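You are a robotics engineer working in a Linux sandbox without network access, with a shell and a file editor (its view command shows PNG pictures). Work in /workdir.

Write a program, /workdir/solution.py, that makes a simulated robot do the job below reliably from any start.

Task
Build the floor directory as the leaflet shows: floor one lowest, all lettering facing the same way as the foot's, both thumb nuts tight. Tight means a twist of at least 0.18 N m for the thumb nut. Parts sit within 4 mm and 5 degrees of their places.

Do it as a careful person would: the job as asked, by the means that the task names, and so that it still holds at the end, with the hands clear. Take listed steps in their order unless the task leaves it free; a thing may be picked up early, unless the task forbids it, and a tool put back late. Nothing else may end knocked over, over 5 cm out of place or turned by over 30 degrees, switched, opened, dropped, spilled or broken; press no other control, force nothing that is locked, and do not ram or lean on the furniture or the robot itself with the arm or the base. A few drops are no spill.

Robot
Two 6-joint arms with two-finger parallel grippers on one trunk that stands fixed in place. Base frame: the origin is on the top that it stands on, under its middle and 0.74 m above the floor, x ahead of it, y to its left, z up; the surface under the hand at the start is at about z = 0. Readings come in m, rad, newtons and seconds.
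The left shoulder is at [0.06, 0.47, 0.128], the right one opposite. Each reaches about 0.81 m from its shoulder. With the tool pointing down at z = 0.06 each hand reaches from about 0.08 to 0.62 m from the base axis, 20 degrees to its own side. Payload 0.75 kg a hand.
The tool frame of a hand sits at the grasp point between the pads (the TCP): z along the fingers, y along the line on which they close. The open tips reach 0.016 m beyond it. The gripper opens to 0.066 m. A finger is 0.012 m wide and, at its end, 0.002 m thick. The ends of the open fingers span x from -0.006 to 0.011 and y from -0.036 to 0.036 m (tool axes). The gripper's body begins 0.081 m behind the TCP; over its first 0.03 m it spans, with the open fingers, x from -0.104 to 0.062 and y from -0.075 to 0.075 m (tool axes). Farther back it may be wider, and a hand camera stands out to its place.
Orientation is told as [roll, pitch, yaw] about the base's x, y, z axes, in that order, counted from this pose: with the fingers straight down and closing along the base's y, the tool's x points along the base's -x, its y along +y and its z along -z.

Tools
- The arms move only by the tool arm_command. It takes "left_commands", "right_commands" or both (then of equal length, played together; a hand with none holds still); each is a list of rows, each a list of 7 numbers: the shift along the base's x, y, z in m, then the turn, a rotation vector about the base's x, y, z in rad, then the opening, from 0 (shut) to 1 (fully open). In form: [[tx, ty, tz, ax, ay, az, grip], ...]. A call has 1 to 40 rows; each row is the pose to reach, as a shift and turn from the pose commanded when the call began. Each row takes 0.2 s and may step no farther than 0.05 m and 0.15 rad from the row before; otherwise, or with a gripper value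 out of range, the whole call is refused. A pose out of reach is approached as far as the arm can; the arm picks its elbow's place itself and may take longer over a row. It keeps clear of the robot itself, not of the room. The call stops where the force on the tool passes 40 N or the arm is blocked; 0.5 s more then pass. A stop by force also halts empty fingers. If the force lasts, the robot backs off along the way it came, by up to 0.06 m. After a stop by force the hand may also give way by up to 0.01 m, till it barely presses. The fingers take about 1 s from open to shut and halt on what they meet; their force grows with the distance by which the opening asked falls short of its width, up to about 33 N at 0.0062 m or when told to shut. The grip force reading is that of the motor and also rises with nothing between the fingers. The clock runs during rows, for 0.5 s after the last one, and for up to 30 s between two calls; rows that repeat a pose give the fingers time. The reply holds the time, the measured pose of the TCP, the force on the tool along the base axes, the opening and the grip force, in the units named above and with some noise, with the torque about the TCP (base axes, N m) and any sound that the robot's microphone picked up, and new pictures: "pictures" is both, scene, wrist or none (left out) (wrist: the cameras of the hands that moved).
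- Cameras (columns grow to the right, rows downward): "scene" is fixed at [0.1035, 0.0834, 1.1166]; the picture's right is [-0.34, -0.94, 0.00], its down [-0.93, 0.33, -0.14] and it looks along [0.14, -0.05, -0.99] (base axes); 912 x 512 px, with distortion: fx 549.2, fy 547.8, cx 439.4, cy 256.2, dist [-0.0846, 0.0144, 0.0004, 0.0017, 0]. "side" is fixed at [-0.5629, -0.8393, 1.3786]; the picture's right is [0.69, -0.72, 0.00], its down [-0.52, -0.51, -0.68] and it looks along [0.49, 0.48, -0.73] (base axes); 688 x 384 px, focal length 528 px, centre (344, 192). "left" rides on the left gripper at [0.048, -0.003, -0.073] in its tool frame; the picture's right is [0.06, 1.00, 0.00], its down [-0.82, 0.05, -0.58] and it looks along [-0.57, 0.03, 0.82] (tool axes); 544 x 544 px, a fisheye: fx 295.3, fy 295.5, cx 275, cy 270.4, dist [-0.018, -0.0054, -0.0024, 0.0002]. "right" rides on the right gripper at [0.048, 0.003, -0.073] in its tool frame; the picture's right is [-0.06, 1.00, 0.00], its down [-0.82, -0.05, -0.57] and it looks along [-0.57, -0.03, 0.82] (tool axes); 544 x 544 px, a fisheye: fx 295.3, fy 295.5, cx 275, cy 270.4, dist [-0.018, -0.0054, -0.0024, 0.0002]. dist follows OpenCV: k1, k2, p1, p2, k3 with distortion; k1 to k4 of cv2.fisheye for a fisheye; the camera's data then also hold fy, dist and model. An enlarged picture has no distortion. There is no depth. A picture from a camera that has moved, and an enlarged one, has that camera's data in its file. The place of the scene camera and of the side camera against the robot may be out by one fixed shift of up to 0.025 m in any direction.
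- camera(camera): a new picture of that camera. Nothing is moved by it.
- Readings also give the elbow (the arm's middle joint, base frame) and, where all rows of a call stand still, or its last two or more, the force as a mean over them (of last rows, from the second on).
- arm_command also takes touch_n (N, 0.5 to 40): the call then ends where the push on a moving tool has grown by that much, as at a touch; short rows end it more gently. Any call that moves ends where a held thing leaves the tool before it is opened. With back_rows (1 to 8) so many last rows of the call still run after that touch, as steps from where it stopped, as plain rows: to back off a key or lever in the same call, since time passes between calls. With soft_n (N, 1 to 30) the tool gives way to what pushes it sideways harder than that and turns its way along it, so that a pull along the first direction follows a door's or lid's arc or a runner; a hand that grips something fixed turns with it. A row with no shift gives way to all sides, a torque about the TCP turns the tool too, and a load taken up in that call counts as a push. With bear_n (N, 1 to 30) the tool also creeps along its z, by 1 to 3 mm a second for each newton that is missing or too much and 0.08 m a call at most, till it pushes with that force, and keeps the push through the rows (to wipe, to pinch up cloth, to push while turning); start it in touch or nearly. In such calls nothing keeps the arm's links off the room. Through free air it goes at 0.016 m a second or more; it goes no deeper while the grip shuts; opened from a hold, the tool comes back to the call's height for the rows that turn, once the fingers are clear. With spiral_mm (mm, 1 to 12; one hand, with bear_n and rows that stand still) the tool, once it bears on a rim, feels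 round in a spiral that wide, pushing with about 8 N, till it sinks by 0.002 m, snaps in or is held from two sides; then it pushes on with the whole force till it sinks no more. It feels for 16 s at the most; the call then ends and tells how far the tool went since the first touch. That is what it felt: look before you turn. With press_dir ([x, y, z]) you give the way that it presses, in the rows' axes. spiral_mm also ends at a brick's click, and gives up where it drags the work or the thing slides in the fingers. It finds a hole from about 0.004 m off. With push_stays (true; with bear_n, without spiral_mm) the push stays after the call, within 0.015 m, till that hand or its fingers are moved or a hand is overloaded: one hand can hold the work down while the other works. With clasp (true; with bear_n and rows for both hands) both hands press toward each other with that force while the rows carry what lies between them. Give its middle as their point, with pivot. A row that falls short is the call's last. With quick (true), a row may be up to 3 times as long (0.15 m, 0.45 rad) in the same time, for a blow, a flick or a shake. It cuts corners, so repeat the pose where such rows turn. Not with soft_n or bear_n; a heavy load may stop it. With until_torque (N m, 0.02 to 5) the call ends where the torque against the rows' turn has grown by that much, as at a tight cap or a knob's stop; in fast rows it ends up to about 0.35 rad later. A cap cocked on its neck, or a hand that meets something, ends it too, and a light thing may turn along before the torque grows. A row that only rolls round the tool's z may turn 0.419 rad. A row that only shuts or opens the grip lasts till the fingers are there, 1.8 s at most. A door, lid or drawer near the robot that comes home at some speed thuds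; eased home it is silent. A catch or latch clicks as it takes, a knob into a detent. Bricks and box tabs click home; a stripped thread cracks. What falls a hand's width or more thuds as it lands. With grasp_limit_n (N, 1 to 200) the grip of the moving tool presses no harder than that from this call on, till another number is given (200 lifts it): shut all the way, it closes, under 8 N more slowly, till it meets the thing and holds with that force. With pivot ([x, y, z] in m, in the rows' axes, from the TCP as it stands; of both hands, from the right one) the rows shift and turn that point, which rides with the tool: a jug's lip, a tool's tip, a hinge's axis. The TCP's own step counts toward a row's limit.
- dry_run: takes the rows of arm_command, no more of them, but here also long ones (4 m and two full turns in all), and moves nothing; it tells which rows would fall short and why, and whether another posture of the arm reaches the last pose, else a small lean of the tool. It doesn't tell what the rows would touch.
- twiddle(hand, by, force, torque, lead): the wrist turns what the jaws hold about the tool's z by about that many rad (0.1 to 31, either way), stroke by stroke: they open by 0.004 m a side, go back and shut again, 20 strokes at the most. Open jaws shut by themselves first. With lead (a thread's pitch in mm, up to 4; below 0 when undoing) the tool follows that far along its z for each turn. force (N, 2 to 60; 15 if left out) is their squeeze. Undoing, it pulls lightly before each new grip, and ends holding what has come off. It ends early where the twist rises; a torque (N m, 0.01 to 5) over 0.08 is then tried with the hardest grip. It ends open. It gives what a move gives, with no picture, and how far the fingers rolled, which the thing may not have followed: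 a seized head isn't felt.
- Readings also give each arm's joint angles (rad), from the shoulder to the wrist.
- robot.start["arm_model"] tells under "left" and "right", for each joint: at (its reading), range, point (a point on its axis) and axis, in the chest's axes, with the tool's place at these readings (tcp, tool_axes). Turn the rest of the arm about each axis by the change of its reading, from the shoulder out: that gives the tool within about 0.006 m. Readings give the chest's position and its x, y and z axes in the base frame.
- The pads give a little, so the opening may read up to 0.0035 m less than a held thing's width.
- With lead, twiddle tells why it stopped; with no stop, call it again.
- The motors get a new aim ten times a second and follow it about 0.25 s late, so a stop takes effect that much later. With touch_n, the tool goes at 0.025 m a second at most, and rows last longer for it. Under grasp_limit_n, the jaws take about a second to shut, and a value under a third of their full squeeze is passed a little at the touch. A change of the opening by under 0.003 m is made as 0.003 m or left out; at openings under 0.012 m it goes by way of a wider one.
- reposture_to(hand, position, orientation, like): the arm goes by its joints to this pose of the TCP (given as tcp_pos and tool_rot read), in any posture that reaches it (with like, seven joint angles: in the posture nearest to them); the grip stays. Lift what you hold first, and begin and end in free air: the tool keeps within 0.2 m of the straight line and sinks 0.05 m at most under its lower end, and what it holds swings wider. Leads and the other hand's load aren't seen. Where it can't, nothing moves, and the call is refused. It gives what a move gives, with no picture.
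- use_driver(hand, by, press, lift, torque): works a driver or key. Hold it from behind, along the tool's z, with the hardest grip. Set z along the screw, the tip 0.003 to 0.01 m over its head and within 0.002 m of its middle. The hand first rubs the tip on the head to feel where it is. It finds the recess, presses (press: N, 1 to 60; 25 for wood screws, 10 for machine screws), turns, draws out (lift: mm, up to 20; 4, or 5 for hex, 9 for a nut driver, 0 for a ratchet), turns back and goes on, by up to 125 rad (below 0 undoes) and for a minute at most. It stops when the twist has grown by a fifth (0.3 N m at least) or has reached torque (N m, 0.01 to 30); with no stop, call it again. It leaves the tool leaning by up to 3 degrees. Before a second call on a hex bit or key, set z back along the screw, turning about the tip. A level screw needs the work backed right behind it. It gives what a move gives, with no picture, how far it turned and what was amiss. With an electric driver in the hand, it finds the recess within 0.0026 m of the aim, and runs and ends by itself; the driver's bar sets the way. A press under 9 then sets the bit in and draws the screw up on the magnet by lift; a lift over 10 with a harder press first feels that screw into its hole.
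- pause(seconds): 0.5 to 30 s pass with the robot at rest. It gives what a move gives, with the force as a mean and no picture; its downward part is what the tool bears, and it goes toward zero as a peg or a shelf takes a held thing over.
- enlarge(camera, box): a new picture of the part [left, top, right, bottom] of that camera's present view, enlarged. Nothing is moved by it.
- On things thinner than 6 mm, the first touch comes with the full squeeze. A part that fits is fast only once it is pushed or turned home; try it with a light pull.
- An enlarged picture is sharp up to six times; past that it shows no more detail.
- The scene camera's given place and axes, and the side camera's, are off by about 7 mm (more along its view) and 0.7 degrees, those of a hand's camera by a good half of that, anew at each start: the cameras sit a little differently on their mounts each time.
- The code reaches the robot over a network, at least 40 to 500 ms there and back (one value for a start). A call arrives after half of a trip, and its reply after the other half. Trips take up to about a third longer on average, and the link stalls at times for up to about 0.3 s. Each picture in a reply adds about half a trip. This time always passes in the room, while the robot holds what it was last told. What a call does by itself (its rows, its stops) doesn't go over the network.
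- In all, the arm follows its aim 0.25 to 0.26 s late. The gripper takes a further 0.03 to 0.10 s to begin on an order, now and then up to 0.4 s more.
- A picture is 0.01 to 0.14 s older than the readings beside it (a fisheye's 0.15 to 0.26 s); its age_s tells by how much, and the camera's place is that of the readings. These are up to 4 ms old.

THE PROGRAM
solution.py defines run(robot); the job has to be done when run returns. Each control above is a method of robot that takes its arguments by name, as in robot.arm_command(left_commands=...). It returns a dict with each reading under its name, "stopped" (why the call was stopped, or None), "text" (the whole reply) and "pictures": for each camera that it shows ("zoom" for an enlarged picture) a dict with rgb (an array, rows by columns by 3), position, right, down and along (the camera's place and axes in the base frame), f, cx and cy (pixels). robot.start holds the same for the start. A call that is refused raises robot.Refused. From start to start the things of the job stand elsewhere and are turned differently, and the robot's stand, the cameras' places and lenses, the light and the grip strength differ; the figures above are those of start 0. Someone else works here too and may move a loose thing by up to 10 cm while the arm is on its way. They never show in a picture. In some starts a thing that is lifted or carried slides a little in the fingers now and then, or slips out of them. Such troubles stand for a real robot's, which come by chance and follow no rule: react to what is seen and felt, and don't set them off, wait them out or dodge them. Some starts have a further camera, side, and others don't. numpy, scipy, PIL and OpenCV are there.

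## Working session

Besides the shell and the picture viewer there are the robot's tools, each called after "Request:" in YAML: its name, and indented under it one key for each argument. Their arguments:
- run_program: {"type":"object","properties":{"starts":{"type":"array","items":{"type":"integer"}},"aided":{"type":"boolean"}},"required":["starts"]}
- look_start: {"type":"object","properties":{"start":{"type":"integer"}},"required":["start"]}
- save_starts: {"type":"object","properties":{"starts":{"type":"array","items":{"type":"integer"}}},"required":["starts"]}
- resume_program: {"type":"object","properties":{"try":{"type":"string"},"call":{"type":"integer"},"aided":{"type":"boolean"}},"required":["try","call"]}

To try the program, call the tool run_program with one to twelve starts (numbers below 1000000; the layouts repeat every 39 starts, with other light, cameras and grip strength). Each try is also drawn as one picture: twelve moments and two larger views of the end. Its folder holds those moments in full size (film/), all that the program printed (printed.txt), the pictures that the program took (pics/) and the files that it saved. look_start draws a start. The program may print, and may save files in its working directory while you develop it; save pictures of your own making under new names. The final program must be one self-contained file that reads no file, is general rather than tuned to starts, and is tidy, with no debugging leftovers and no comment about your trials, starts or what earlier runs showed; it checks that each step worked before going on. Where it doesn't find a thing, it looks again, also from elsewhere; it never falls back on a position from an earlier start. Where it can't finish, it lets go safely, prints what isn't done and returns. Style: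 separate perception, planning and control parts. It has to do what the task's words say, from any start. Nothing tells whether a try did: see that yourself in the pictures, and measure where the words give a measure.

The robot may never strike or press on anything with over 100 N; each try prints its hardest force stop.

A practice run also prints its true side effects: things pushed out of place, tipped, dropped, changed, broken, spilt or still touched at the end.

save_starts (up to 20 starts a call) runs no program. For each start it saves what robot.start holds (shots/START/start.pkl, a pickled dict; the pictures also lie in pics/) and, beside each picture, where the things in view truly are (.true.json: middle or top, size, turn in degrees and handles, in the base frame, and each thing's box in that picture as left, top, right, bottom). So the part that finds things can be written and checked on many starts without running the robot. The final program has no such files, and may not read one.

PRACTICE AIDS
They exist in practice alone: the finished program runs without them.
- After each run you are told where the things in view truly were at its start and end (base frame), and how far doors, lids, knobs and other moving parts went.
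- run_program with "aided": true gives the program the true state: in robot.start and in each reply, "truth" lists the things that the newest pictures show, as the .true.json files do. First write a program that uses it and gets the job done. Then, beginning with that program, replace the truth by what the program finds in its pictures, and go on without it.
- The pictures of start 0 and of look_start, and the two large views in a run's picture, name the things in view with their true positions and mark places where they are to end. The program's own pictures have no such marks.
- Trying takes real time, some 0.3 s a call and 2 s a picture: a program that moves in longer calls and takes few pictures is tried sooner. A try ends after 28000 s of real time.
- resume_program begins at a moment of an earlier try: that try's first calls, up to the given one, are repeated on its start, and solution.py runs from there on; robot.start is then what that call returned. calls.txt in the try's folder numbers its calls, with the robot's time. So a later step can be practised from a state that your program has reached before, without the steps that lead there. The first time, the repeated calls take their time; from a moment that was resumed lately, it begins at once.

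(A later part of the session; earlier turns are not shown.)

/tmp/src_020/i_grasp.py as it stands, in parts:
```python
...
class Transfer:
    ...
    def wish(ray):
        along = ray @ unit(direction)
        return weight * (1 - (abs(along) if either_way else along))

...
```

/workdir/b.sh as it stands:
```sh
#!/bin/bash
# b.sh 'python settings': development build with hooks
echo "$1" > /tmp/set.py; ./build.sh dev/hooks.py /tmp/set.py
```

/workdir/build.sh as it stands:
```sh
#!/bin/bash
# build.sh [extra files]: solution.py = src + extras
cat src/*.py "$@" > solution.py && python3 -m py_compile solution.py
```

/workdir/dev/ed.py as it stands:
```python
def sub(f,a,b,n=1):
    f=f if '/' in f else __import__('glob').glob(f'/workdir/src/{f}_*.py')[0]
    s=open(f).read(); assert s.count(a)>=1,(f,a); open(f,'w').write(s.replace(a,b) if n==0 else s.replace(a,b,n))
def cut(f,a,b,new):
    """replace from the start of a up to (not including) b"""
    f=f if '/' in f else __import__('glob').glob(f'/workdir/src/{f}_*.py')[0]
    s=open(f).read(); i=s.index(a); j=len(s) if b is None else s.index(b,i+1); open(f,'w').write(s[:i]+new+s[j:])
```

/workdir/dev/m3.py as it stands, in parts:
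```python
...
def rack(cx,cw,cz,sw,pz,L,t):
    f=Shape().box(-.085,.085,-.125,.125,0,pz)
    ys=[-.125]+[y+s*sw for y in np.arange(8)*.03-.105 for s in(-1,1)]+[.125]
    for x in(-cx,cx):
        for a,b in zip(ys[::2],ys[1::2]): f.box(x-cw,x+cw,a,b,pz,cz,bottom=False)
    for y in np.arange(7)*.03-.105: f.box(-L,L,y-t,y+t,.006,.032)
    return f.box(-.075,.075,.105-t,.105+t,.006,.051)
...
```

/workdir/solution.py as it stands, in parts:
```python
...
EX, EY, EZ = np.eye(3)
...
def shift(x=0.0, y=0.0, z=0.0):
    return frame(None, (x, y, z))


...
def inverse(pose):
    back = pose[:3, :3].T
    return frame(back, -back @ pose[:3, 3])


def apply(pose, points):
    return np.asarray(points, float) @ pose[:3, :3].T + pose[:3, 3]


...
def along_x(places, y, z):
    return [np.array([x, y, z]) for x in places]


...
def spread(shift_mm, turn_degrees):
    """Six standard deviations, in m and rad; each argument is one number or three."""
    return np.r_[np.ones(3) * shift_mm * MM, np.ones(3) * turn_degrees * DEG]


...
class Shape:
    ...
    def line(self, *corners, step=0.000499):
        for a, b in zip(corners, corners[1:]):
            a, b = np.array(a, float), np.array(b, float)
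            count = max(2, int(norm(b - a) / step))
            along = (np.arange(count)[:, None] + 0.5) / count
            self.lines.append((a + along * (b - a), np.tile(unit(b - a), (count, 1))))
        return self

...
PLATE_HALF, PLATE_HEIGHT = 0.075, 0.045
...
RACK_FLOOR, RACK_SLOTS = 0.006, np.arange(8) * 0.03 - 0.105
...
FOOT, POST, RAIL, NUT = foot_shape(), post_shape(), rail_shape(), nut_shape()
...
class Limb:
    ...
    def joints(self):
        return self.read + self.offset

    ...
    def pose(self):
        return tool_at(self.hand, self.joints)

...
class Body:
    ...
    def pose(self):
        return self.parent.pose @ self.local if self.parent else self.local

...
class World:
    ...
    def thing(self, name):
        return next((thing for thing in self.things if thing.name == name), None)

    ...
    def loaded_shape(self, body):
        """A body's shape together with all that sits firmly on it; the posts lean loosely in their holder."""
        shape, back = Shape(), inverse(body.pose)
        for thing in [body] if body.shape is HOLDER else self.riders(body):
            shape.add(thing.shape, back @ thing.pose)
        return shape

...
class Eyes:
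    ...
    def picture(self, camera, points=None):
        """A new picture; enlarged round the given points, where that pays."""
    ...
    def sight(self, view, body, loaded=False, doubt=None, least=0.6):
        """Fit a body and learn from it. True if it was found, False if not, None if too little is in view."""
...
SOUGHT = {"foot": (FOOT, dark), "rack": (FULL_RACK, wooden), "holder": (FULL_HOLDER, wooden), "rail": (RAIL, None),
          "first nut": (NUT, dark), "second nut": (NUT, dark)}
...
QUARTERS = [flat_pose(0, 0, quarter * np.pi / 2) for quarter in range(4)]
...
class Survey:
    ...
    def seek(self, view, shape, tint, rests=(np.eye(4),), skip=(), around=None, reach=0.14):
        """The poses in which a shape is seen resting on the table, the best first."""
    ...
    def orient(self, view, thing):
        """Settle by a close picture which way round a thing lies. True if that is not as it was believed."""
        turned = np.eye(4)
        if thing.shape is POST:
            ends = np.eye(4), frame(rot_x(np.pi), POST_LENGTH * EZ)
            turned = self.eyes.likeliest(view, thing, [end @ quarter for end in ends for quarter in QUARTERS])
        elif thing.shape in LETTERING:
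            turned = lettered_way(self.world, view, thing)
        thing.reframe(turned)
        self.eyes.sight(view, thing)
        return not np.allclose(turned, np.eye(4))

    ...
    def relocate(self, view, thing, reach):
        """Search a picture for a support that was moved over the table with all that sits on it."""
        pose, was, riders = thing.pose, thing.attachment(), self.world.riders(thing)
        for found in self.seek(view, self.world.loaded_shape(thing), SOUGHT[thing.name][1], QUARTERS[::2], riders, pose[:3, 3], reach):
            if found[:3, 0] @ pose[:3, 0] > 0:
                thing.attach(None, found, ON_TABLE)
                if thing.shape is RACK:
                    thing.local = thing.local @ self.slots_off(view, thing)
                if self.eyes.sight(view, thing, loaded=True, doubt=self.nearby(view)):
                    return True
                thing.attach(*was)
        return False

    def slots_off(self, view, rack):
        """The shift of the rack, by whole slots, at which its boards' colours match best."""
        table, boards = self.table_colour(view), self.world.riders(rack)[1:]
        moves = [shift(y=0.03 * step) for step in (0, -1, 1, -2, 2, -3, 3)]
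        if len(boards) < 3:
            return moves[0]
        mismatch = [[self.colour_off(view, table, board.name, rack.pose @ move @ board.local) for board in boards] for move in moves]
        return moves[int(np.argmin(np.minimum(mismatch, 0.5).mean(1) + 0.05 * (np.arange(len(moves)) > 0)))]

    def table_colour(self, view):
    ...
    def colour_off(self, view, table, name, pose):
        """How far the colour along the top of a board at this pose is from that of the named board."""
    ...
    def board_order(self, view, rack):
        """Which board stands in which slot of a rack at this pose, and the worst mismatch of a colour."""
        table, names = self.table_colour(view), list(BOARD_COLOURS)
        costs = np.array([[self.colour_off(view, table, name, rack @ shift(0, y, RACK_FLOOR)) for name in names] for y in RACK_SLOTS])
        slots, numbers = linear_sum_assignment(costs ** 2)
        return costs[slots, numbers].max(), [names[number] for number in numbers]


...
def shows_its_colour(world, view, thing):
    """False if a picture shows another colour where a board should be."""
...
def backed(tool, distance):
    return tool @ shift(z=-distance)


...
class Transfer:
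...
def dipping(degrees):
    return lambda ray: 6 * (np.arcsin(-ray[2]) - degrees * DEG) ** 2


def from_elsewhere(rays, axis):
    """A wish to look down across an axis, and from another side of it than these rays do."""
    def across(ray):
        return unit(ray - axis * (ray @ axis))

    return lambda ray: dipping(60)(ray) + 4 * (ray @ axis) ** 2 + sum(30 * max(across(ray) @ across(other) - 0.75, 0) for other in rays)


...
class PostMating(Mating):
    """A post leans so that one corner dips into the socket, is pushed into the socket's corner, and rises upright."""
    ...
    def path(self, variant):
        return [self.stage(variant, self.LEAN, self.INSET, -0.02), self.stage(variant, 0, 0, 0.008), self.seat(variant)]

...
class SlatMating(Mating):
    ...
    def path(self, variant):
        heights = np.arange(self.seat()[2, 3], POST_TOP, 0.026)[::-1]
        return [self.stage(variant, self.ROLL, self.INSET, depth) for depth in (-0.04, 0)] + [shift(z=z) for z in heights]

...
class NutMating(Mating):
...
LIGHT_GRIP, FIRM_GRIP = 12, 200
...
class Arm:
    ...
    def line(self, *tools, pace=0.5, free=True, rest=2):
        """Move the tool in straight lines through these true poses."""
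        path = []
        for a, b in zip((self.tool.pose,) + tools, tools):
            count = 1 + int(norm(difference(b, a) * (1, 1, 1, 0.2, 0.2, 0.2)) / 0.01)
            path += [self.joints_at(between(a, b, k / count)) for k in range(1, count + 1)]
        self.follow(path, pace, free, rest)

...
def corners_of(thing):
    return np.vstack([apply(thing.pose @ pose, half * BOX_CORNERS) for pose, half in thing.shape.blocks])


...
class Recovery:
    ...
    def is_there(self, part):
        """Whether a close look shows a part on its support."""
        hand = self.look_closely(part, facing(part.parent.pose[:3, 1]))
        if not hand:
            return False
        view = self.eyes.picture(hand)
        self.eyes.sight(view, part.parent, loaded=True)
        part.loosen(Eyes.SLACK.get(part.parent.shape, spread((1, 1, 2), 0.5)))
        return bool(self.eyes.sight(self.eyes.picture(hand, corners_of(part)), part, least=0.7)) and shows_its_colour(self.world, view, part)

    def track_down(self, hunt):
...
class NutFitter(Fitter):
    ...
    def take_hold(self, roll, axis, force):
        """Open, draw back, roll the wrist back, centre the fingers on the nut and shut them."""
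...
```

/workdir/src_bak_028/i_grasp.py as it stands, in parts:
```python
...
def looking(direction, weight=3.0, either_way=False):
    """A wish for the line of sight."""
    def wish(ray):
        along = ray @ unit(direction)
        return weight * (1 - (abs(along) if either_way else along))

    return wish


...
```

```bash
cd /workdir && sed -n 200,320p src/m_fitter.py; cat src/n_job.py
```

```text
    def targets(self):
        return [self.world.thing("rail"), self.mating.post(self.variant)]

    def postures(self):
        return [np.r_[self.arm.limb.joints[:5], roll] for roll in self.ROLLS[::2]]

    def attempt(self):
        tip, mouth = STUD_TIP - POST_LENGTH - RAIL_THICKNESS, self.ENDS
        self.hover(raised(self.seat, tip + 0.006), mouth)
        self.pin_down(mouth, 0.0007)
        self.hover(raised(self.seat, tip + 0.002), mouth, 0.0006, 0.0015)
        return self.press(raised(self.seat, THREAD_LENGTH)) < 0.004

    def release(self):
        self.thing.attach(self.foot, self.mating.entered(self.variant), self.PLAY)
        self.screw_down()

    def screw_down(self):
        """Long strokes with a light grip run the nut down. A firm grip would tip the frame wherever the fingers
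        stand askew to the stud, so the strokes that tighten it keep to the rolls at which they close level."""
        axis, idle, resisted, wanted = self.arm.tool.pose[:3, 2], [], False, self.TIGHT
        long, level = self.stroke_ends(1.0), self.stroke_ends(0.09)
        for _ in range(40):
            firm = resisted or self.height() < 0.0002
            first, last = level if firm else long
            self.take_hold(first + (self.arm.limb.joints[5] - first + 0.3) % (np.pi / 4) - 0.3, axis, FIRM_GRIP if firm else LIGHT_GRIP)
            start, resisted = self.arm.limb.joints[5], False
            brisk = 0 if firm else np.clip(self.height() / THREAD_PITCH * 2 * np.pi - 5, 0, last - start)
            try:
                self.arm.roll(brisk, 0.3, until_torque=0.15)
                self.arm.roll(last - start - brisk, 0.08, until_torque=0.1)
                resisted = self.arm.twist() > 0.2
                idle += [] if resisted else [self.arm.twist()]
            except Stopped:
                resisted = True
            if firm and self.tighten(np.clip(np.median(idle or [0.1]), 0.08, 0.15), wanted, last + 0.2):
                self.crew.tight.add(self.thing)
                return self.crew.let_go(self.hand, 2 * NUT_RADIUS, self.mating.retreat(self.arm.tool.pose))
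            wanted = max(wanted - 0.02 * (firm and resisted), 0.22)
            resisted = resisted and (not firm or self.height() < 0.001)
            self.thing.local = raised(self.thing.local, -THREAD_PITCH * (self.arm.limb.joints[5] - start) / (2 * np.pi))
        raise Trouble(f"the {self.thing.name} does not get tight")

    def height(self):
        return self.thing.local[2, 3] - self.world.thing("rail").local[2, 3] - RAIL_THICKNESS

    def stroke_ends(self, slant):
        """The longest range of the wrist's roll in which the hand touches nothing and closes with little slant."""
        room, q = Room(self.world, self.hand, self.OPEN, self.mating.built()), self.arm.limb.joints
        blocked = [roll for roll in self.ROLLS if room.clearance(np.r_[q[:5], roll]) < 0.002]
        rolls = np.arange(max([roll + 0.25 for roll in blocked if roll < q[5]], default=self.ROLLS[0]),
                          min([roll - 0.25 for roll in blocked if roll > q[5]], default=self.ROLLS[-1]), 0.05)
        level = [abs(tool_at(self.hand, np.r_[q[:5], roll])[2, 1]) < slant for roll in rolls]
        runs = [[roll for roll, _ in run] for fit, run in itertools.groupby(zip(rolls, level), lambda item: item[1]) if fit]
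        longest = max(runs, key=len, default=[q[5]])
        return min(longest[0], longest[-1] - 0.8), longest[-1]

    def take_hold(self, roll, axis, force):
        """Open, draw back, roll the wrist back, centre the fingers on the nut and shut them."""
        arm = self.arm
        arm.grip(self.OPEN)
        arm.regain_aim()
        arm.line(backed(arm.tool.pose, np.clip(0.026 - apply(inverse(arm.tool.pose) @ self.thing.pose, 0.0105 * EZ)[2], 0, 0.016)), rest=0)
        arm.roll(roll - arm.limb.joints[5], 0.4)
        self.foot.loosen(spread((1, 1, 0), (0, 0, 0.3)))
        self.thing.loosen(spread((0.5, 0.5, 0.1), 0.2))
        self.measure()
        rotation = turn(np.cross(arm.tool.pose[:3, 2], axis)) @ arm.tool.pose[:3, :3]
        tool = frame(rotation, apply(self.thing.pose, 0.0105 * EZ) - rotation @ self.GRIP)
        arm.settle(tool, [self.GRIP], 0.0009, 0.0013, tries=6)
        arm.grip(0, force)
        if arm.limb.gap < 0.02:
            raise Lost(self.thing)

    def tighten(self, friction, wanted, last):
        """Small turns until the twist is there. It dips while the fingers slip to the next flats."""
        twists = []
        while self.arm.limb.joints[5] < last and self.arm.limb.gap > 0.02:
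            self.arm.roll(0.035, 0.035)
            twists.append(self.arm.twist() - friction)
            if len(twists) > 1 and min(twists[-2:]) > wanted:
                return True
            if len(twists) > 9 and max(twists[-10:]) < 0.09:
                break
        return False


class NutTightener(NutFitter):
    """Screws down a nut that already sits on its stud."""

    def fetch(self):
        hand, grasp, variant = self.mating.easiest()
        self.crew.go(hand, self.mating.tools(variant, grasp)[-1], self.OPEN)
        self.crew.arms[hand].line(backed(self.crew.arms[hand].tool.pose, -0.008))
        return hand, variant

    def work(self):
        self.post_watcher()
        self.screw_down()


class PlateFitter(Fitter):
    PLAY, ENDS, TOLERANCE = spread((0.8, 0.8, 0.3), (4, 0.2, 0.3)), along_x((-PLATE_HALF, PLATE_HALF), 0, 0), (0.003, 0.003, 0.004)

    def outlook(self):
        sights = boxes(along_x((-0.07, 0.07), 0, POST_TOP + 0.03), (0.002, 0.006, 0.008))
        return sights, 0.2, looking(self.foot.pose[:3, 1] - 0.7 * EZ)

    def targets(self):
        return [self.world.thing("rail")]

    def attempt(self):
        stage, ends = functools.partial(self.mating.stage, self.variant), self.ENDS
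        self.hover(stage(1, 0.0035, -0.005), ends, 0.0015)
        self.pin_down(ends, 0.0013)
        self.press(stage(1, 0.0035, 0.004))
        self.press(stage(1, -0.002, 0.005))
        self.slide(stage(0.5, -0.002, 0.006), stage(0, -0.001, 0.009))
        return self.press(raised(self.seat, -0.001)) < 0.005


# ======================================================================================================
# The job
# ======================================================================================================

# Views of the table for the left hand, mirrored for the right: point, bearing, elevation and distance.
SURVEY_VIEWS = [((0.31, 0.03), -52, 63, 0.42), ((0.30, 0.27), -29, 69, 0.40), ((0.42, 0.30), -10, 60, 0.42),
                ((0.14, 0.14), -75, 65, 0.40), ((0.42, 0.05), -35, 55, 0.45), ((0.25, 0.42), 20, 80, 0.42)]


PARTS = ("first post", "second post") + FLOOR_COLOURS + ("rail", "first nut", "second nut", "plate")


class Job:
    TRIES = 8

    def __init__(self, robot):
        self.crew, self.troubles = Crew(robot), (Trouble, robot.Refused, np.linalg.LinAlgError)
        self.world, self.recovery = self.crew.world, Recovery(self.crew)
        self.done, self.doubted, self.rounds = [], None, 0

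    def steps(self):
        steps = [("cameras", self.find_cameras), ("survey", self.survey), ("inspection", self.inspect)]
        return steps + [(name, functools.partial(self.fit, name)) for name in PARTS] + [("last look", self.last_look)]

    def work(self):
        for name, step in self.steps():
            if name not in self.done:
                self.persist(step)
                self.done.append(name)

    def persist(self, step):
        """Do a step; after a trouble, clear up and do it again."""
        for tries_left in reversed(range(self.TRIES)):
            try:
                if self.doubted is not None:
                    self.recovery.clear_up(self.doubted, self.landings)
                    self.doubted = None
                return step()
            except self.troubles as error:
                self.doubted = (self.doubted or []) + ([error.thing] if isinstance(error, Lost) else [])
                if not tries_left:
                    raise

    def find_cameras(self):
        crew = self.crew
        for hand, arm in crew.arms.items():
            arm.regain_aim()
            arm.follow([np.minimum(arm.limb.joints + (0, -0.25, 0, 0, 0.25, 0), POSTURE_HIGH), posture(hand, parking_pose(hand))])
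            for opening in (0.02, OPENING):
                arm.grip(opening)
                arm.send([arm.aim] * 2)
                crew.eyes.sight_fingers(crew.eyes.picture(hand))

    def survey(self):
        crew, aside = self.crew, 0.04 * np.sin(2.0 * self.rounds * np.array([1, 2, 0]))
        self.rounds += 1
        for first in range(0, len(SURVEY_VIEWS), 2):
            for hand, side in zip(HANDS, (1, -1)):
                for (x, y), bearing, elevation, distance in SURVEY_VIEWS[first:first + 2]:
                    tool = viewing_pose(hand, aside + (x, side * y, 0), side * bearing * DEG, elevation * DEG, distance)
                    with contextlib.suppress(NoWay):
                        crew.go(hand, tool, ask=False)
                    crew.survey.study(crew.eyes.picture(hand))
            crew.survey.study(crew.eyes.picture("scene"))
            if not crew.survey.missing():
                return
        raise Trouble("not found: " + ", ".join(crew.survey.missing()))

    def inspect(self):
        """Close looks at the lettering and at the posts' grooves."""
        crew, world = self.crew, self.world
        for name, steepness, distance in (("foot", 0.9, 0.28), ("rack", 1.4, 0.3), ("holder", 2.0, 0.2)):
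            thing = world.thing(name)
            tops = apply(thing.pose, (0, 0, HOLDER_FLOOR + STUD_TIP) + BOX_CORNERS * (0.055, 0.018, 0))
            points = (tops if name == "holder" else corners_of(thing)) + 0.001 * EZ
            hands = HANDS[::-1 if thing.pose[1, 3] < (-0.05 if name == "foot" else 0) else 1]
            hand = next((h for h in hands if crew.watch(h, points, distance, looking(thing.pose[:3, 1] - steepness * EZ))), None)
            view = crew.eyes.picture(hand or "scene", corners_of(thing))
            if not crew.eyes.sight(view, thing, loaded=True):
                raise Lost(thing)
            if name != "holder":
                for part in world.riders(thing):
                    crew.survey.orient(view, part)
            elif not crew.survey.find_posts(crew.eyes.picture(view.camera, points)):
                raise Lost(thing)

    def mating(self, thing):
        """A part's mating and the fitter for it."""
        world, built = self.world, self.world.riders(self.world.thing("foot"))
        sides = [side for side in (-1, 1) if not any(
            other.shape is thing.shape and other is not thing and other.local[0, 3] * side > 0 for other in built)]
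        if thing.shape is NUT and thing in built:
            return NutMating(world, thing, [int(np.sign(thing.local[0, 3]))]), NutTightener
        if thing.shape is SLAT:
            return SlatMating(world, thing, FLOOR_COLOURS.index(thing.name)), SlatFitter
        if thing.shape in (POST, NUT):
            return (PostMating(world, thing, sides), PostFitter) if thing.shape is POST else (NutMating(world, thing, sides), NutFitter)
        return (RailMating(world, thing), RailFitter) if thing.shape is RAIL else (PlateMating(world, thing), PlateFitter)

    def landings(self, thing):
        """The places on the foot into which the part at hand may have fallen."""
        if thing.name != next((name for name in PARTS if name not in self.done), None) or "inspection" not in self.done:
            return []
        mating, fitter = self.mating(thing)
        places = {round(place[0, 3], 2): place for place in map(mating.entered, mating.variants)}
        return [(mating.foot, place, fitter.PLAY) for place in places.values()]

    def misplaced(self, part):
        """Whether a part on the foot lies farther from its seat than the task allows."""
        mating, middle = self.mating(part)[0], middle_of(part.shape)
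        gaps = [norm(apply(part.local, middle) - apply(mating.seat(variant), middle)) for variant in mating.variants]
        return min(gaps) > 0.004 or lean_of(part.local) > 5 * DEG

    def fit(self, name):
        thing, crew = self.world.thing(name), self.crew
        if thing in crew.survey.astray():
            raise Lost(thing)
        if (thing.parent is not self.world.thing("foot") or thing.shape is NUT and thing not in crew.tight
                or thing.shape is PLATE and self.misplaced(thing)):
            mating, fitter = self.mating(thing)
            fitter(crew, mating).work()

    def last_look(self):
        """Check the whole directory. The plate stands loose, and is set again if it has tipped. The posts have
        play in their sockets and tight nuts hold them at any lean, so the frame may need setting upright."""
        rail, plate = self.world.thing("rail"), self.world.thing("plate")
        self.fit("plate")
        amiss = self.look_over()
        for _ in range(3):
            if abs(rail.local[1, 3]) > 0.0019:
                self.crew.centre(self.mating(rail)[0])
                amiss = self.look_over()
        if plate in amiss:
            raise Lost(plate)
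        if amiss:
            raise Trouble("not seen in place: " + ", ".join(part.name for part in amiss))

    def look_over(self):
        """Look at the directory from both sides; gives the parts that are not in place."""
        crew, foot = self.crew, self.world.thing("foot")
        parts, looks = self.world.riders(foot)[1:], []
        points = np.vstack([corners_of(part) for part in parts]) + 0.001 * EZ
        self.recovery.park()
        foot.loosen(spread((1.5, 1.5, 0), (0, 0, 0.4)))
        self.world.belief.loosen_together(parts, adjoint(foot.pose @ shift(z=0.02)) @ spread(0, (0.7, 0, 0)))
        for hand, side in zip(HANDS, (1, -1)):
            if crew.watch(hand, points, 0.33, looking(foot.pose[:3, 1] - (0, side, 0.4))):
                looks.append(crew.look(hand, [foot] + parts)[1:])
                crew.park(hand)
        return [part for part, *found in zip(parts, *looks) if self.misplaced(part) or False in found and True not in found]

    def give_up(self):
        """Leave the hands empty and clear of the work."""
        for hand in HANDS * 2:
            with contextlib.suppress(*self.troubles):
                self.recovery.put_away(hand)


def run(robot):
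    job = Job(robot)
    try:
        job.work()
        print("The floor directory is built, and both thumb nuts are tight.")
    except Exception as error:
        print(f"Stopped: {error}. Not done: " + ", ".join(name for name, _ in job.steps() if name not in job.done))
        job.give_up()
```

```bash
cd /workdir && cat > /tmp/e.py <<'EOF'
import sys; sys.path.insert(0,'dev')
from ed import *
sub('g','''        for found in self.seek(view, self.world.loaded_shape(thing), SOUGHT[thing.name][1], QUARTERS[::2], riders, pose[:3, 3], reach):
''','''        shape = self.world.loaded_shape(thing)
        for found in self.seek(view, shape, SOUGHT[thing.name][1], QUARTERS[::2], riders, pose[:3, 3], reach):
''')
sub('g','''        mismatch = [[self.colour_off(view, table, board.name, rack.pose @ move @ board.local) for board in boards] for move in moves]
''','''        mismatch = [[self.colour_off(view, table, board.name, rack.pose @ move @ board.local) for board in boards]
                    for move in moves]
''')
sub('g','''        costs = np.array([[self.colour_off(view, table, name, rack @ shift(0, y, RACK_FLOOR)) for name in names] for y in RACK_SLOTS])
''','''        costs = np.array([[self.colour_off(view, table, name, rack @ shift(0, y, RACK_FLOOR)) for name in names]
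                          for y in RACK_SLOTS])
''')
sub('i','''    return lambda ray: dipping(60)(ray) + 4 * (ray @ axis) ** 2 + sum(30 * max(across(ray) @ across(other) - 0.75, 0) for other in rays)
''','''    def wish(ray):
        repeated = sum(max(across(ray) @ across(other) - 0.75, 0) for other in rays)
        return dipping(60)(ray) + 4 * (ray @ axis) ** 2 + 30 * repeated

    return wish
''')
sub('l','''        return bool(self.eyes.sight(self.eyes.picture(hand, corners_of(part)), part, least=0.7)) and shows_its_colour(self.world, view, part)
''','''        seen = self.eyes.sight(self.eyes.picture(hand, corners_of(part)), part, least=0.7)
        return bool(seen) and shows_its_colour(self.world, view, part)
''')
sub('m','''            self.take_hold(first + (self.arm.limb.joints[5] - first + 0.3) % (np.pi / 4) - 0.3, axis, FIRM_GRIP if firm else LIGHT_GRIP)
''','''            roll = first + (self.arm.limb.joints[5] - first + 0.3) % (np.pi / 4) - 0.3
            self.take_hold(roll, axis, FIRM_GRIP if firm else LIGHT_GRIP)
''')
sub('m','''        arm.line(backed(arm.tool.pose, np.clip(0.026 - apply(inverse(arm.tool.pose) @ self.thing.pose, 0.0105 * EZ)[2], 0, 0.016)), rest=0)
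''','''        ahead = apply(inverse(arm.tool.pose) @ self.thing.pose, 0.0105 * EZ)[2]
        arm.line(backed(arm.tool.pose, np.clip(0.026 - ahead, 0, 0.016)), rest=0)
''')
sub('m','''    PLAY, ENDS, TOLERANCE = spread((0.8, 0.8, 0.3), (4, 0.2, 0.3)), along_x((-PLATE_HALF, PLATE_HALF), 0, 0), (0.003, 0.003, 0.004)
''','''    PLAY, TOLERANCE = spread((0.8, 0.8, 0.3), (4, 0.2, 0.3)), (0.003, 0.003, 0.004)
    ENDS = along_x((-PLATE_HALF, PLATE_HALF), 0, 0)
''')
sub('n','''        if thing.shape in (POST, NUT):
            return (PostMating(world, thing, sides), PostFitter) if thing.shape is POST else (NutMating(world, thing, sides), NutFitter)
''','''        if thing.shape is POST:
            return PostMating(world, thing, sides), PostFitter
        if thing.shape is NUT:
            return NutMating(world, thing, sides), NutFitter
''')
EOF
python3 /tmp/e.py && ./build.sh && awk 'length>130' solution.py | wc -l; awk 'length>120' solution.py | wc -l; python3 -m pyflakes solution.py 2>&1 | head; ./b.sh 'QUIT=False'
```

```text
0
43
python3.13: No module named pyflakes
```

Request:
run_program:
  starts: [197,199,200,201,202,203,204,205]

```text
start 197: the program ran to its end; ended at 1375 s after 831 calls; force stops 0; side effects: none; picture: runs/035_start197/film.png
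truly, at the start (base frame, m): grooved post middle [0.243, -0.298, 0.123], turned 142.0 degrees; grooved post middle [0.2, -0.353, 0.123], turned -128.0 degrees; top rail middle [0.43, -0.309, 0.01], turned 82.0 degrees; floor slat middle [0.28, 0.247, 0.019], turned -88.0 degrees; floor slat middle [0.19, 0.244, 0.019], turned -88.0 degrees; floor slat middle [0.34, 0.249, 0.019], turned -88.0 degrees; floor slat middle [0.22, 0.245, 0.019], turned -88.0 degrees; floor slat middle [0.16, 0.243, 0.019], turned -88.0 degrees; floor slat middle [0.31, 0.248, 0.019], turned -88.0 degrees; floor slat middle [0.25, 0.246, 0.019], turned -88.0 degrees; welcome plate middle [0.37, 0.25, 0.029], turned -88.0 degrees; thumb nut middle [0.174, -0.094, 0.009], turned 55.0 degrees; thumb nut middle [0.16, -0.034, 0.009], turned -13.0 degrees; sign foot middle [0.33, -0.07, 0.018], turned -90.0 degrees; slat holder middle [0.265, 0.246, 0.007], turned -88.0 degrees; leaflet middle [0.641, -0.14, 0.133], turned -95.0 degrees
truly, at the end (base frame, m): grooved post middle [0.33, -0.178, 0.125], turned 89.0 degrees; grooved post middle [0.33, 0.037, 0.125], turned -91.0 degrees; top rail middle [0.329, -0.07, 0.23], turned -90.0 degrees; floor slat middle [0.33, -0.07, 0.049], turned -90.0 degrees; floor slat middle [0.33, -0.07, 0.075], turned -90.0 degrees; floor slat middle [0.33, -0.07, 0.101], turned -90.0 degrees; floor slat middle [0.33, -0.071, 0.127], turned -90.0 degrees; floor slat middle [0.33, -0.071, 0.153], turned -90.0 degrees; floor slat middle [0.33, -0.07, 0.179], turned -90.0 degrees; floor slat middle [0.33, -0.071, 0.205], turned -90.0 degrees; welcome plate middle [0.329, -0.071, 0.252], turned -90.0 degrees; thumb nut middle [0.33, 0.037, 0.238], turned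 65.0 degrees; thumb nut middle [0.33, -0.178, 0.238], turned 18.0 degrees; post holder middle [0.221, -0.326, 0.015], turned -128.0 degrees
retry second post; retry second post; retry plate; lean -1.1 done ['last look'] 831 1374

start 199: the program ran to its end; ended at 1715 s after 851 calls; force stops 0; side effects: none; picture: runs/035_start199/film.png
truly, at the start (base frame, m): grooved post middle [0.196, -0.183, 0.123], turned 176.0 degrees; grooved post middle [0.192, -0.253, 0.123], turned -94.0 degrees; top rail middle [0.444, -0.285, 0.01], turned 106.0 degrees; floor slat middle [0.334, 0.328, 0.019], turned -88.0 degrees; floor slat middle [0.244, 0.325, 0.019], turned -88.0 degrees; floor slat middle [0.394, 0.33, 0.019], turned -88.0 degrees; floor slat middle [0.274, 0.326, 0.019], turned -88.0 degrees; floor slat middle [0.214, 0.324, 0.019], turned -88.0 degrees; floor slat middle [0.364, 0.329, 0.019], turned -88.0 degrees; floor slat middle [0.304, 0.327, 0.019], turned -88.0 degrees; welcome plate middle [0.424, 0.331, 0.029], turned -88.0 degrees; thumb nut middle [0.324, -0.313, 0.009], turned -39.0 degrees; thumb nut middle [0.175, -0.082, 0.009], turned -66.0 degrees; slat holder middle [0.319, 0.327, 0.007], turned -88.0 degrees; post holder middle [0.194, -0.218, 0.015], turned -94.0 degrees; sign foot middle [0.33, 0.03, 0.018], turned -90.0 degrees
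truly, at the end (base frame, m): grooved post middle [0.33, -0.079, 0.125], turned 90.0 degrees; grooved post middle [0.33, 0.138, 0.125], turned -90.0 degrees; top rail middle [0.33, 0.03, 0.23], turned -90.0 degrees; floor slat middle [0.33, 0.03, 0.049], turned -90.0 degrees; floor slat middle [0.33, 0.03, 0.075], turned -90.0 degrees; floor slat middle [0.33, 0.03, 0.101], turned -90.0 degrees; floor slat middle [0.33, 0.03, 0.127], turned -90.0 degrees; floor slat middle [0.33, 0.03, 0.153], turned -90.0 degrees; floor slat middle [0.33, 0.03, 0.179], turned -90.0 degrees; floor slat middle [0.33, 0.03, 0.205], turned -90.0 degrees; welcome plate middle [0.33, 0.029, 0.252], turned -90.0 degrees; thumb nut middle [0.33, -0.079, 0.239], turned 8.0 degrees; thumb nut middle [0.33, 0.139, 0.238], turned -155.0 degrees; slat holder middle [0.315, 0.327, 0.007], turned -88.0 degrees
retry second post; retry second post; retry second post; retry blue; lean 0.3 done ['last look'] 851 1714

start 200: the program ran to its end; ended at 1125 s after 736 calls; force stops 0; side effects: none; picture: runs/035_start200/film.png
truly, at the start (base frame, m): grooved post middle [0.188, -0.252, 0.123], turned 148.0 degrees; grooved post middle [0.151, -0.312, 0.123], turned -122.0 degrees; top rail middle [0.438, -0.404, 0.01], turned 173.0 degrees; floor slat middle [0.41, 0.319, 0.019], turned -90.0 degrees; floor slat middle [0.32, 0.32, 0.019], turned -90.0 degrees; floor slat middle [0.47, 0.318, 0.019], turned -90.0 degrees; floor slat middle [0.35, 0.319, 0.019], turned -90.0 degrees; floor slat middle [0.29, 0.32, 0.019], turned -90.0 degrees; floor slat middle [0.44, 0.319, 0.019], turned -90.0 degrees; floor slat middle [0.38, 0.319, 0.019], turned -90.0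 degrees; welcome plate middle [0.5, 0.318, 0.029], turned -90.0 degrees; thumb nut middle [0.387, -0.035, 0.009], turned 159.0 degrees; thumb nut middle [0.281, -0.211, 0.009], turned -123.0 degrees; sign foot middle [0.28, -0.02, 0.018], turned -90.0 degrees; leaflet middle [0.559, -0.045, 0.133], turned -85.0 degrees; slat holder middle [0.395, 0.319, 0.007], turned -90.0 degrees
truly, at the end (base frame, m): grooved post middle [0.279, -0.128, 0.125], turned 90.0 degrees; grooved post middle [0.279, 0.089, 0.125], turned -90.0 degrees; top rail middle [0.279, -0.02, 0.23], turned 90.0 degrees; floor slat middle [0.28, -0.02, 0.049], turned -90.0 degrees; floor slat middle [0.28, -0.02, 0.075], turned -90.0 degrees; floor slat middle [0.28, -0.02, 0.101], turned -90.0 degrees; floor slat middle [0.279, -0.019, 0.127], turned -90.0 degrees; floor slat middle [0.279, -0.019, 0.153], turned -90.0 degrees; floor slat middle [0.279, -0.019, 0.179], turned -90.0 degrees; floor slat middle [0.279, -0.019, 0.205], turned -90.0 degrees; welcome plate middle [0.279, -0.02, 0.252], turned -90.0 degrees; thumb nut middle [0.279, -0.129, 0.239], turned 45.0 degrees; thumb nut middle [0.279, 0.089, 0.239], turned 145.0 degrees; slat holder middle [0.391, 0.319, 0.007], turned -91.0 degrees; post holder middle [0.17, -0.282, 0.015], turned -122.0 degrees
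; recover the rail is not where it should be 354 + retry second nut; lean -0.4 done ['last look'] 736 1125

start 201: the program ran to its end; ended at 1438 s after 894 calls; force stops 0; side effects: none; picture: runs/035_start201/film.png
truly, at the start (base frame, m): grooved post middle [0.349, -0.301, 0.123], turned 174.0 degrees; grooved post middle [0.342, -0.371, 0.123], turned -96.0 degrees; top rail middle [0.483, -0.308, 0.01], turned 76.0 degrees; floor slat middle [0.219, 0.221, 0.019], turned -95.0 degrees; floor slat middle [0.129, 0.23, 0.019], turned -95.0 degrees; floor slat middle [0.278, 0.216, 0.019], turned -95.0 degrees; floor slat middle [0.159, 0.227, 0.019], turned -95.0 degrees; floor slat middle [0.099, 0.233, 0.019], turned -95.0 degrees; floor slat middle [0.249, 0.219, 0.019], turned -95.0 degrees; floor slat middle [0.189, 0.224, 0.019], turned -95.0 degrees; welcome plate middle [0.308, 0.213, 0.029], turned -95.0 degrees; thumb nut middle [0.239, -0.429, 0.009], turned 108.0 degrees; thumb nut middle [0.465, -0.032, 0.009], turned -28.0 degrees; sign foot middle [0.33, -0.07, 0.018], turned -90.0 degrees; slat holder middle [0.204, 0.223, 0.007], turned -95.0 degrees; leaflet middle [0.662, -0.108, 0.133], turned -92.0 degrees
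truly, at the end (base frame, m): grooved post middle [0.33, -0.178, 0.125], turned 89.0 degrees; grooved post middle [0.33, 0.038, 0.125], turned -92.0 degrees; top rail middle [0.329, -0.07, 0.23], turned -90.0 degrees; floor slat middle [0.33, -0.069, 0.049], turned -90.0 degrees; floor slat middle [0.33, -0.07, 0.075], turned -90.0 degrees; floor slat middle [0.33, -0.07, 0.101], turned -90.0 degrees; floor slat middle [0.33, -0.07, 0.127], turned -90.0 degrees; floor slat middle [0.33, -0.07, 0.153], turned -90.0 degrees; floor slat middle [0.33, -0.07, 0.179], turned -90.0 degrees; floor slat middle [0.33, -0.07, 0.205], turned -90.0 degrees; welcome plate middle [0.329, -0.071, 0.252], turned -90.0 degrees; thumb nut middle [0.33, 0.038, 0.238], turned 168.0 degrees; thumb nut middle [0.33, -0.178, 0.238], turned 100.0 degrees; post holder middle [0.345, -0.336, 0.015], turned -96.0 degrees
; recover the rail is not where it should be 477 + lean -1.8 done ['last look'] 894 1438

start 202: the program ran to its end; ended at 1243 s after 737 calls; force stops 0; side effects: none; picture: runs/035_start202/film.png
truly, at the start (base frame, m): grooved post middle [0.179, -0.178, 0.123], turned 151.0 degrees; grooved post middle [0.145, -0.239, 0.123], turned -119.0 degrees; top rail middle [0.195, -0.349, 0.01], turned 169.0 degrees; floor slat middle [0.324, 0.346, 0.019], turned -122.0 degrees; floor slat middle [0.248, 0.394, 0.019], turned -122.0 degrees; floor slat middle [0.374, 0.314, 0.019], turned -122.0 degrees; floor slat middle [0.273, 0.378, 0.019], turned -122.0 degrees; floor slat middle [0.222, 0.411, 0.019], turned -122.0 degrees; floor slat middle [0.349, 0.33, 0.019], turned -122.0 degrees; floor slat middle [0.298, 0.362, 0.019], turned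 -122.0 degrees; welcome plate middle [0.4, 0.298, 0.029], turned -122.0 degrees; thumb nut middle [0.229, 0.007, 0.009], turned 24.0 degrees; thumb nut middle [0.434, -0.117, 0.009], turned -60.0 degrees; slat holder middle [0.311, 0.354, 0.007], turned -122.0 degrees; sign foot middle [0.33, 0.03, 0.018], turned -90.0 degrees; post holder middle [0.162, -0.208, 0.015], turned -119.0 degrees
truly, at the end (base frame, m): grooved post middle [0.33, -0.079, 0.125], turned 89.0 degrees; grooved post middle [0.33, 0.139, 0.125], turned -90.0 degrees; top rail middle [0.33, 0.03, 0.23], turned 90.0 degrees; floor slat middle [0.33, 0.03, 0.049], turned -90.0 degrees; floor slat middle [0.33, 0.03, 0.075], turned -90.0 degrees; floor slat middle [0.33, 0.03, 0.101], turned -90.0 degrees; floor slat middle [0.33, 0.03, 0.127], turned -90.0 degrees; floor slat middle [0.33, 0.03, 0.153], turned -90.0 degrees; floor slat middle [0.33, 0.03, 0.179], turned -90.0 degrees; floor slat middle [0.33, 0.03, 0.205], turned -90.0 degrees; welcome plate middle [0.331, 0.029, 0.252], turned -90.0 degrees; thumb nut middle [0.33, 0.139, 0.238], turned 180.0 degrees; thumb nut middle [0.33, -0.079, 0.239], turned -50.0 degrees; slat holder middle [0.308, 0.356, 0.007], turned -122.0 degrees
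lean 0.5 done ['last look'] 737 1242

start 203: the program ran to its end; ended at 372 s after 186 calls; force stops 0; side effects: none; picture: runs/035_start203/film.png
truly, at the start (base frame, m): grooved post middle [0.221, -0.238, 0.123], turned 173.0 degrees; grooved post middle [0.212, -0.308, 0.123], turned -97.0 degrees; top rail middle [0.448, -0.284, 0.01], turned 26.0 degrees; floor slat middle [0.346, 0.362, 0.019], turned -97.0 degrees; floor slat middle [0.257, 0.373, 0.019], turned -97.0 degrees; floor slat middle [0.406, 0.355, 0.019], turned -97.0 degrees; floor slat middle [0.287, 0.37, 0.019], turned -97.0 degrees; floor slat middle [0.227, 0.377, 0.019], turned -97.0 degrees; floor slat middle [0.376, 0.358, 0.019], turned -97.0 degrees; floor slat middle [0.317, 0.366, 0.019], turned -97.0 degrees; welcome plate middle [0.436, 0.351, 0.029], turned -97.0 degrees; thumb nut middle [0.17, -0.084, 0.009], turned 83.0 degrees; thumb nut middle [0.425, 0.005, 0.009], turned -144.0 degrees; slat holder middle [0.331, 0.364, 0.007], turned -97.0 degrees; post holder middle [0.216, -0.273, 0.015], turned -97.0 degrees
truly, at the end (base frame, m): grooved post middle [0.33, -0.078, 0.125], turned 90.0 degrees; grooved post middle [0.491, -0.451, 0.01], turned -136.0 degrees; top rail middle [0.448, -0.284, 0.01], turned 26.0 degrees; floor slat middle [0.346, 0.362, 0.019], turned -97.0 degrees; floor slat middle [0.257, 0.373, 0.019], turned -97.0 degrees; floor slat middle [0.406, 0.355, 0.019], turned -97.0 degrees; floor slat middle [0.287, 0.37, 0.019], turned -97.0 degrees; floor slat middle [0.227, 0.377, 0.019], turned -97.0 degrees; floor slat middle [0.376, 0.358, 0.019], turned -97.0 degrees; floor slat middle [0.317, 0.366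, 0.019], turned -97.0 degrees; welcome plate middle [0.436, 0.351, 0.029], turned -97.0 degrees; thumb nut middle [0.17, -0.084, 0.009], turned 83.0 degrees; thumb nut middle [0.425, 0.005, 0.009], turned -144.0 degrees; slat holder middle [0.331, 0.364, 0.007], turned -97.0 degrees; post holder middle [0.216, -0.273, 0.015], turned -97.0 degrees
; recover the second post is not where it should be 68 on holder ; recover the second post is not where it should be 86 on holder ; recover the second post is not where it should be 114 ; recover the second post is not where it should be 125 ; recover the second post is not where it should be 136 ; recover the second post is not where it should be 147 ; recover the second post is not where it should be 158 FAILED Lost('the second post is not where it should be')
done ['first post'] 186 372

start 204: the program ran to its end; ended at 1291 s after 727 calls; force stops 0; side effects: none; picture: runs/035_start204/film.png
truly, at the start (base frame, m): grooved post middle [0.124, -0.235, 0.123], turned -172.0 degrees; grooved post middle [0.133, -0.304, 0.123], turned -82.0 degrees; top rail middle [0.318, -0.346, 0.01], turned -66.0 degrees; floor slat middle [0.32, 0.311, 0.019], turned -109.0 degrees; floor slat middle [0.235, 0.34, 0.019], turned -109.0 degrees; floor slat middle [0.377, 0.291, 0.019], turned -109.0 degrees; floor slat middle [0.263, 0.33, 0.019], turned -109.0 degrees; floor slat middle [0.207, 0.349, 0.019], turned -109.0 degrees; floor slat middle [0.349, 0.301, 0.019], turned -109.0 degrees; floor slat middle [0.292, 0.32, 0.019], turned -109.0 degrees; welcome plate middle [0.405, 0.281, 0.029], turned -109.0 degrees; thumb nut middle [0.455, 0.012, 0.009], turned 47.0 degrees; thumb nut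 middle [0.214, -0.225, 0.009], turned -122.0 degrees; sign foot middle [0.33, -0.02, 0.018], turned -90.0 degrees; leaflet middle [0.617, -0.037, 0.133], turned -85.0 degrees; slat holder middle [0.306, 0.315, 0.007], turned -109.0 degrees
truly, at the end (base frame, m): grooved post middle [0.33, -0.129, 0.125], turned 89.0 degrees; grooved post middle [0.33, 0.088, 0.125], turned -91.0 degrees; top rail middle [0.329, -0.02, 0.23], turned 90.0 degrees; floor slat middle [0.33, -0.02, 0.049], turned -90.0 degrees; floor slat middle [0.33, -0.02, 0.075], turned -90.0 degrees; floor slat middle [0.33, -0.02, 0.101], turned -90.0 degrees; floor slat middle [0.33, -0.019, 0.127], turned -90.0 degrees; floor slat middle [0.329, -0.019, 0.153], turned -90.0 degrees; floor slat middle [0.329, -0.019, 0.179], turned -90.0 degrees; floor slat middle [0.329, -0.019, 0.205], turned -90.0 degrees; welcome plate middle [0.329, -0.021, 0.252], turned -90.0 degrees; thumb nut middle [0.329, 0.088, 0.238], turned 54.0 degrees; thumb nut middle [0.329, -0.129, 0.239], turned -169.0 degrees; slat holder middle [0.303, 0.317, 0.007], turned -109.0 degrees
lean 0.5 done ['last look'] 727 1290

start 205: the program ran to its end; ended at 1287 s after 803 calls; force stops 0; side effects: none; picture: runs/035_start205/film.png
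truly, at the start (base frame, m): grooved post middle [0.285, -0.299, 0.123], turned -175.0 degrees; grooved post middle [0.291, -0.368, 0.123], turned -85.0 degrees; top rail middle [0.431, -0.147, 0.01], turned 93.0 degrees; floor slat middle [0.333, 0.32, 0.019], turned -103.0 degrees; floor slat middle [0.246, 0.34, 0.019], turned -103.0 degrees; floor slat middle [0.392, 0.306, 0.019], turned -103.0 degrees; floor slat middle [0.275, 0.333, 0.019], turned -103.0 degrees; floor slat middle [0.216, 0.347, 0.019], turned -103.0 degrees; floor slat middle [0.363, 0.313, 0.019], turned -103.0 degrees; floor slat middle [0.304, 0.327, 0.019], turned -103.0 degrees; welcome plate middle [0.421, 0.3, 0.029], turned -103.0 degrees; thumb nut middle [0.146, -0.027, 0.009], turned 176.0 degrees; thumb nut middle [0.15, -0.278, 0.009], turned 106.0 degrees; sign foot middle [0.28, -0.02, 0.018], turned -90.0 degrees; slat holder middle [0.319, 0.323, 0.007], turned -103.0 degrees; leaflet middle [0.584, 0.08, 0.133], turned -92.0 degrees
truly, at the end (base frame, m): grooved post middle [0.28, -0.128, 0.125], turned 90.0 degrees; grooved post middle [0.28, 0.088, 0.125], turned -90.0 degrees; top rail middle [0.28, -0.02, 0.23], turned 90.0 degrees; floor slat middle [0.28, -0.019, 0.049], turned -90.0 degrees; floor slat middle [0.28, -0.02, 0.075], turned -90.0 degrees; floor slat middle [0.28, -0.02, 0.101], turned -90.0 degrees; floor slat middle [0.28, -0.02, 0.127], turned -90.0 degrees; floor slat middle [0.28, -0.02, 0.153], turned -90.0 degrees; floor slat middle [0.28, -0.02, 0.179], turned -90.0 degrees; floor slat middle [0.281, -0.02, 0.205], turned -90.0 degrees; welcome plate middle [0.281, -0.021, 0.252], turned -89.0 degrees; thumb nut middle [0.281, -0.128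, 0.238], turned 56.0 degrees; thumb nut middle [0.281, 0.088, 0.238], turned -97.0 degrees; post holder middle [0.288, -0.334, 0.015], turned -85.0 degrees; slat holder middle [0.318, 0.324, 0.007], turned -103.0 degrees
retry rail; lean 0.7 done ['last look'] 803 1287
```

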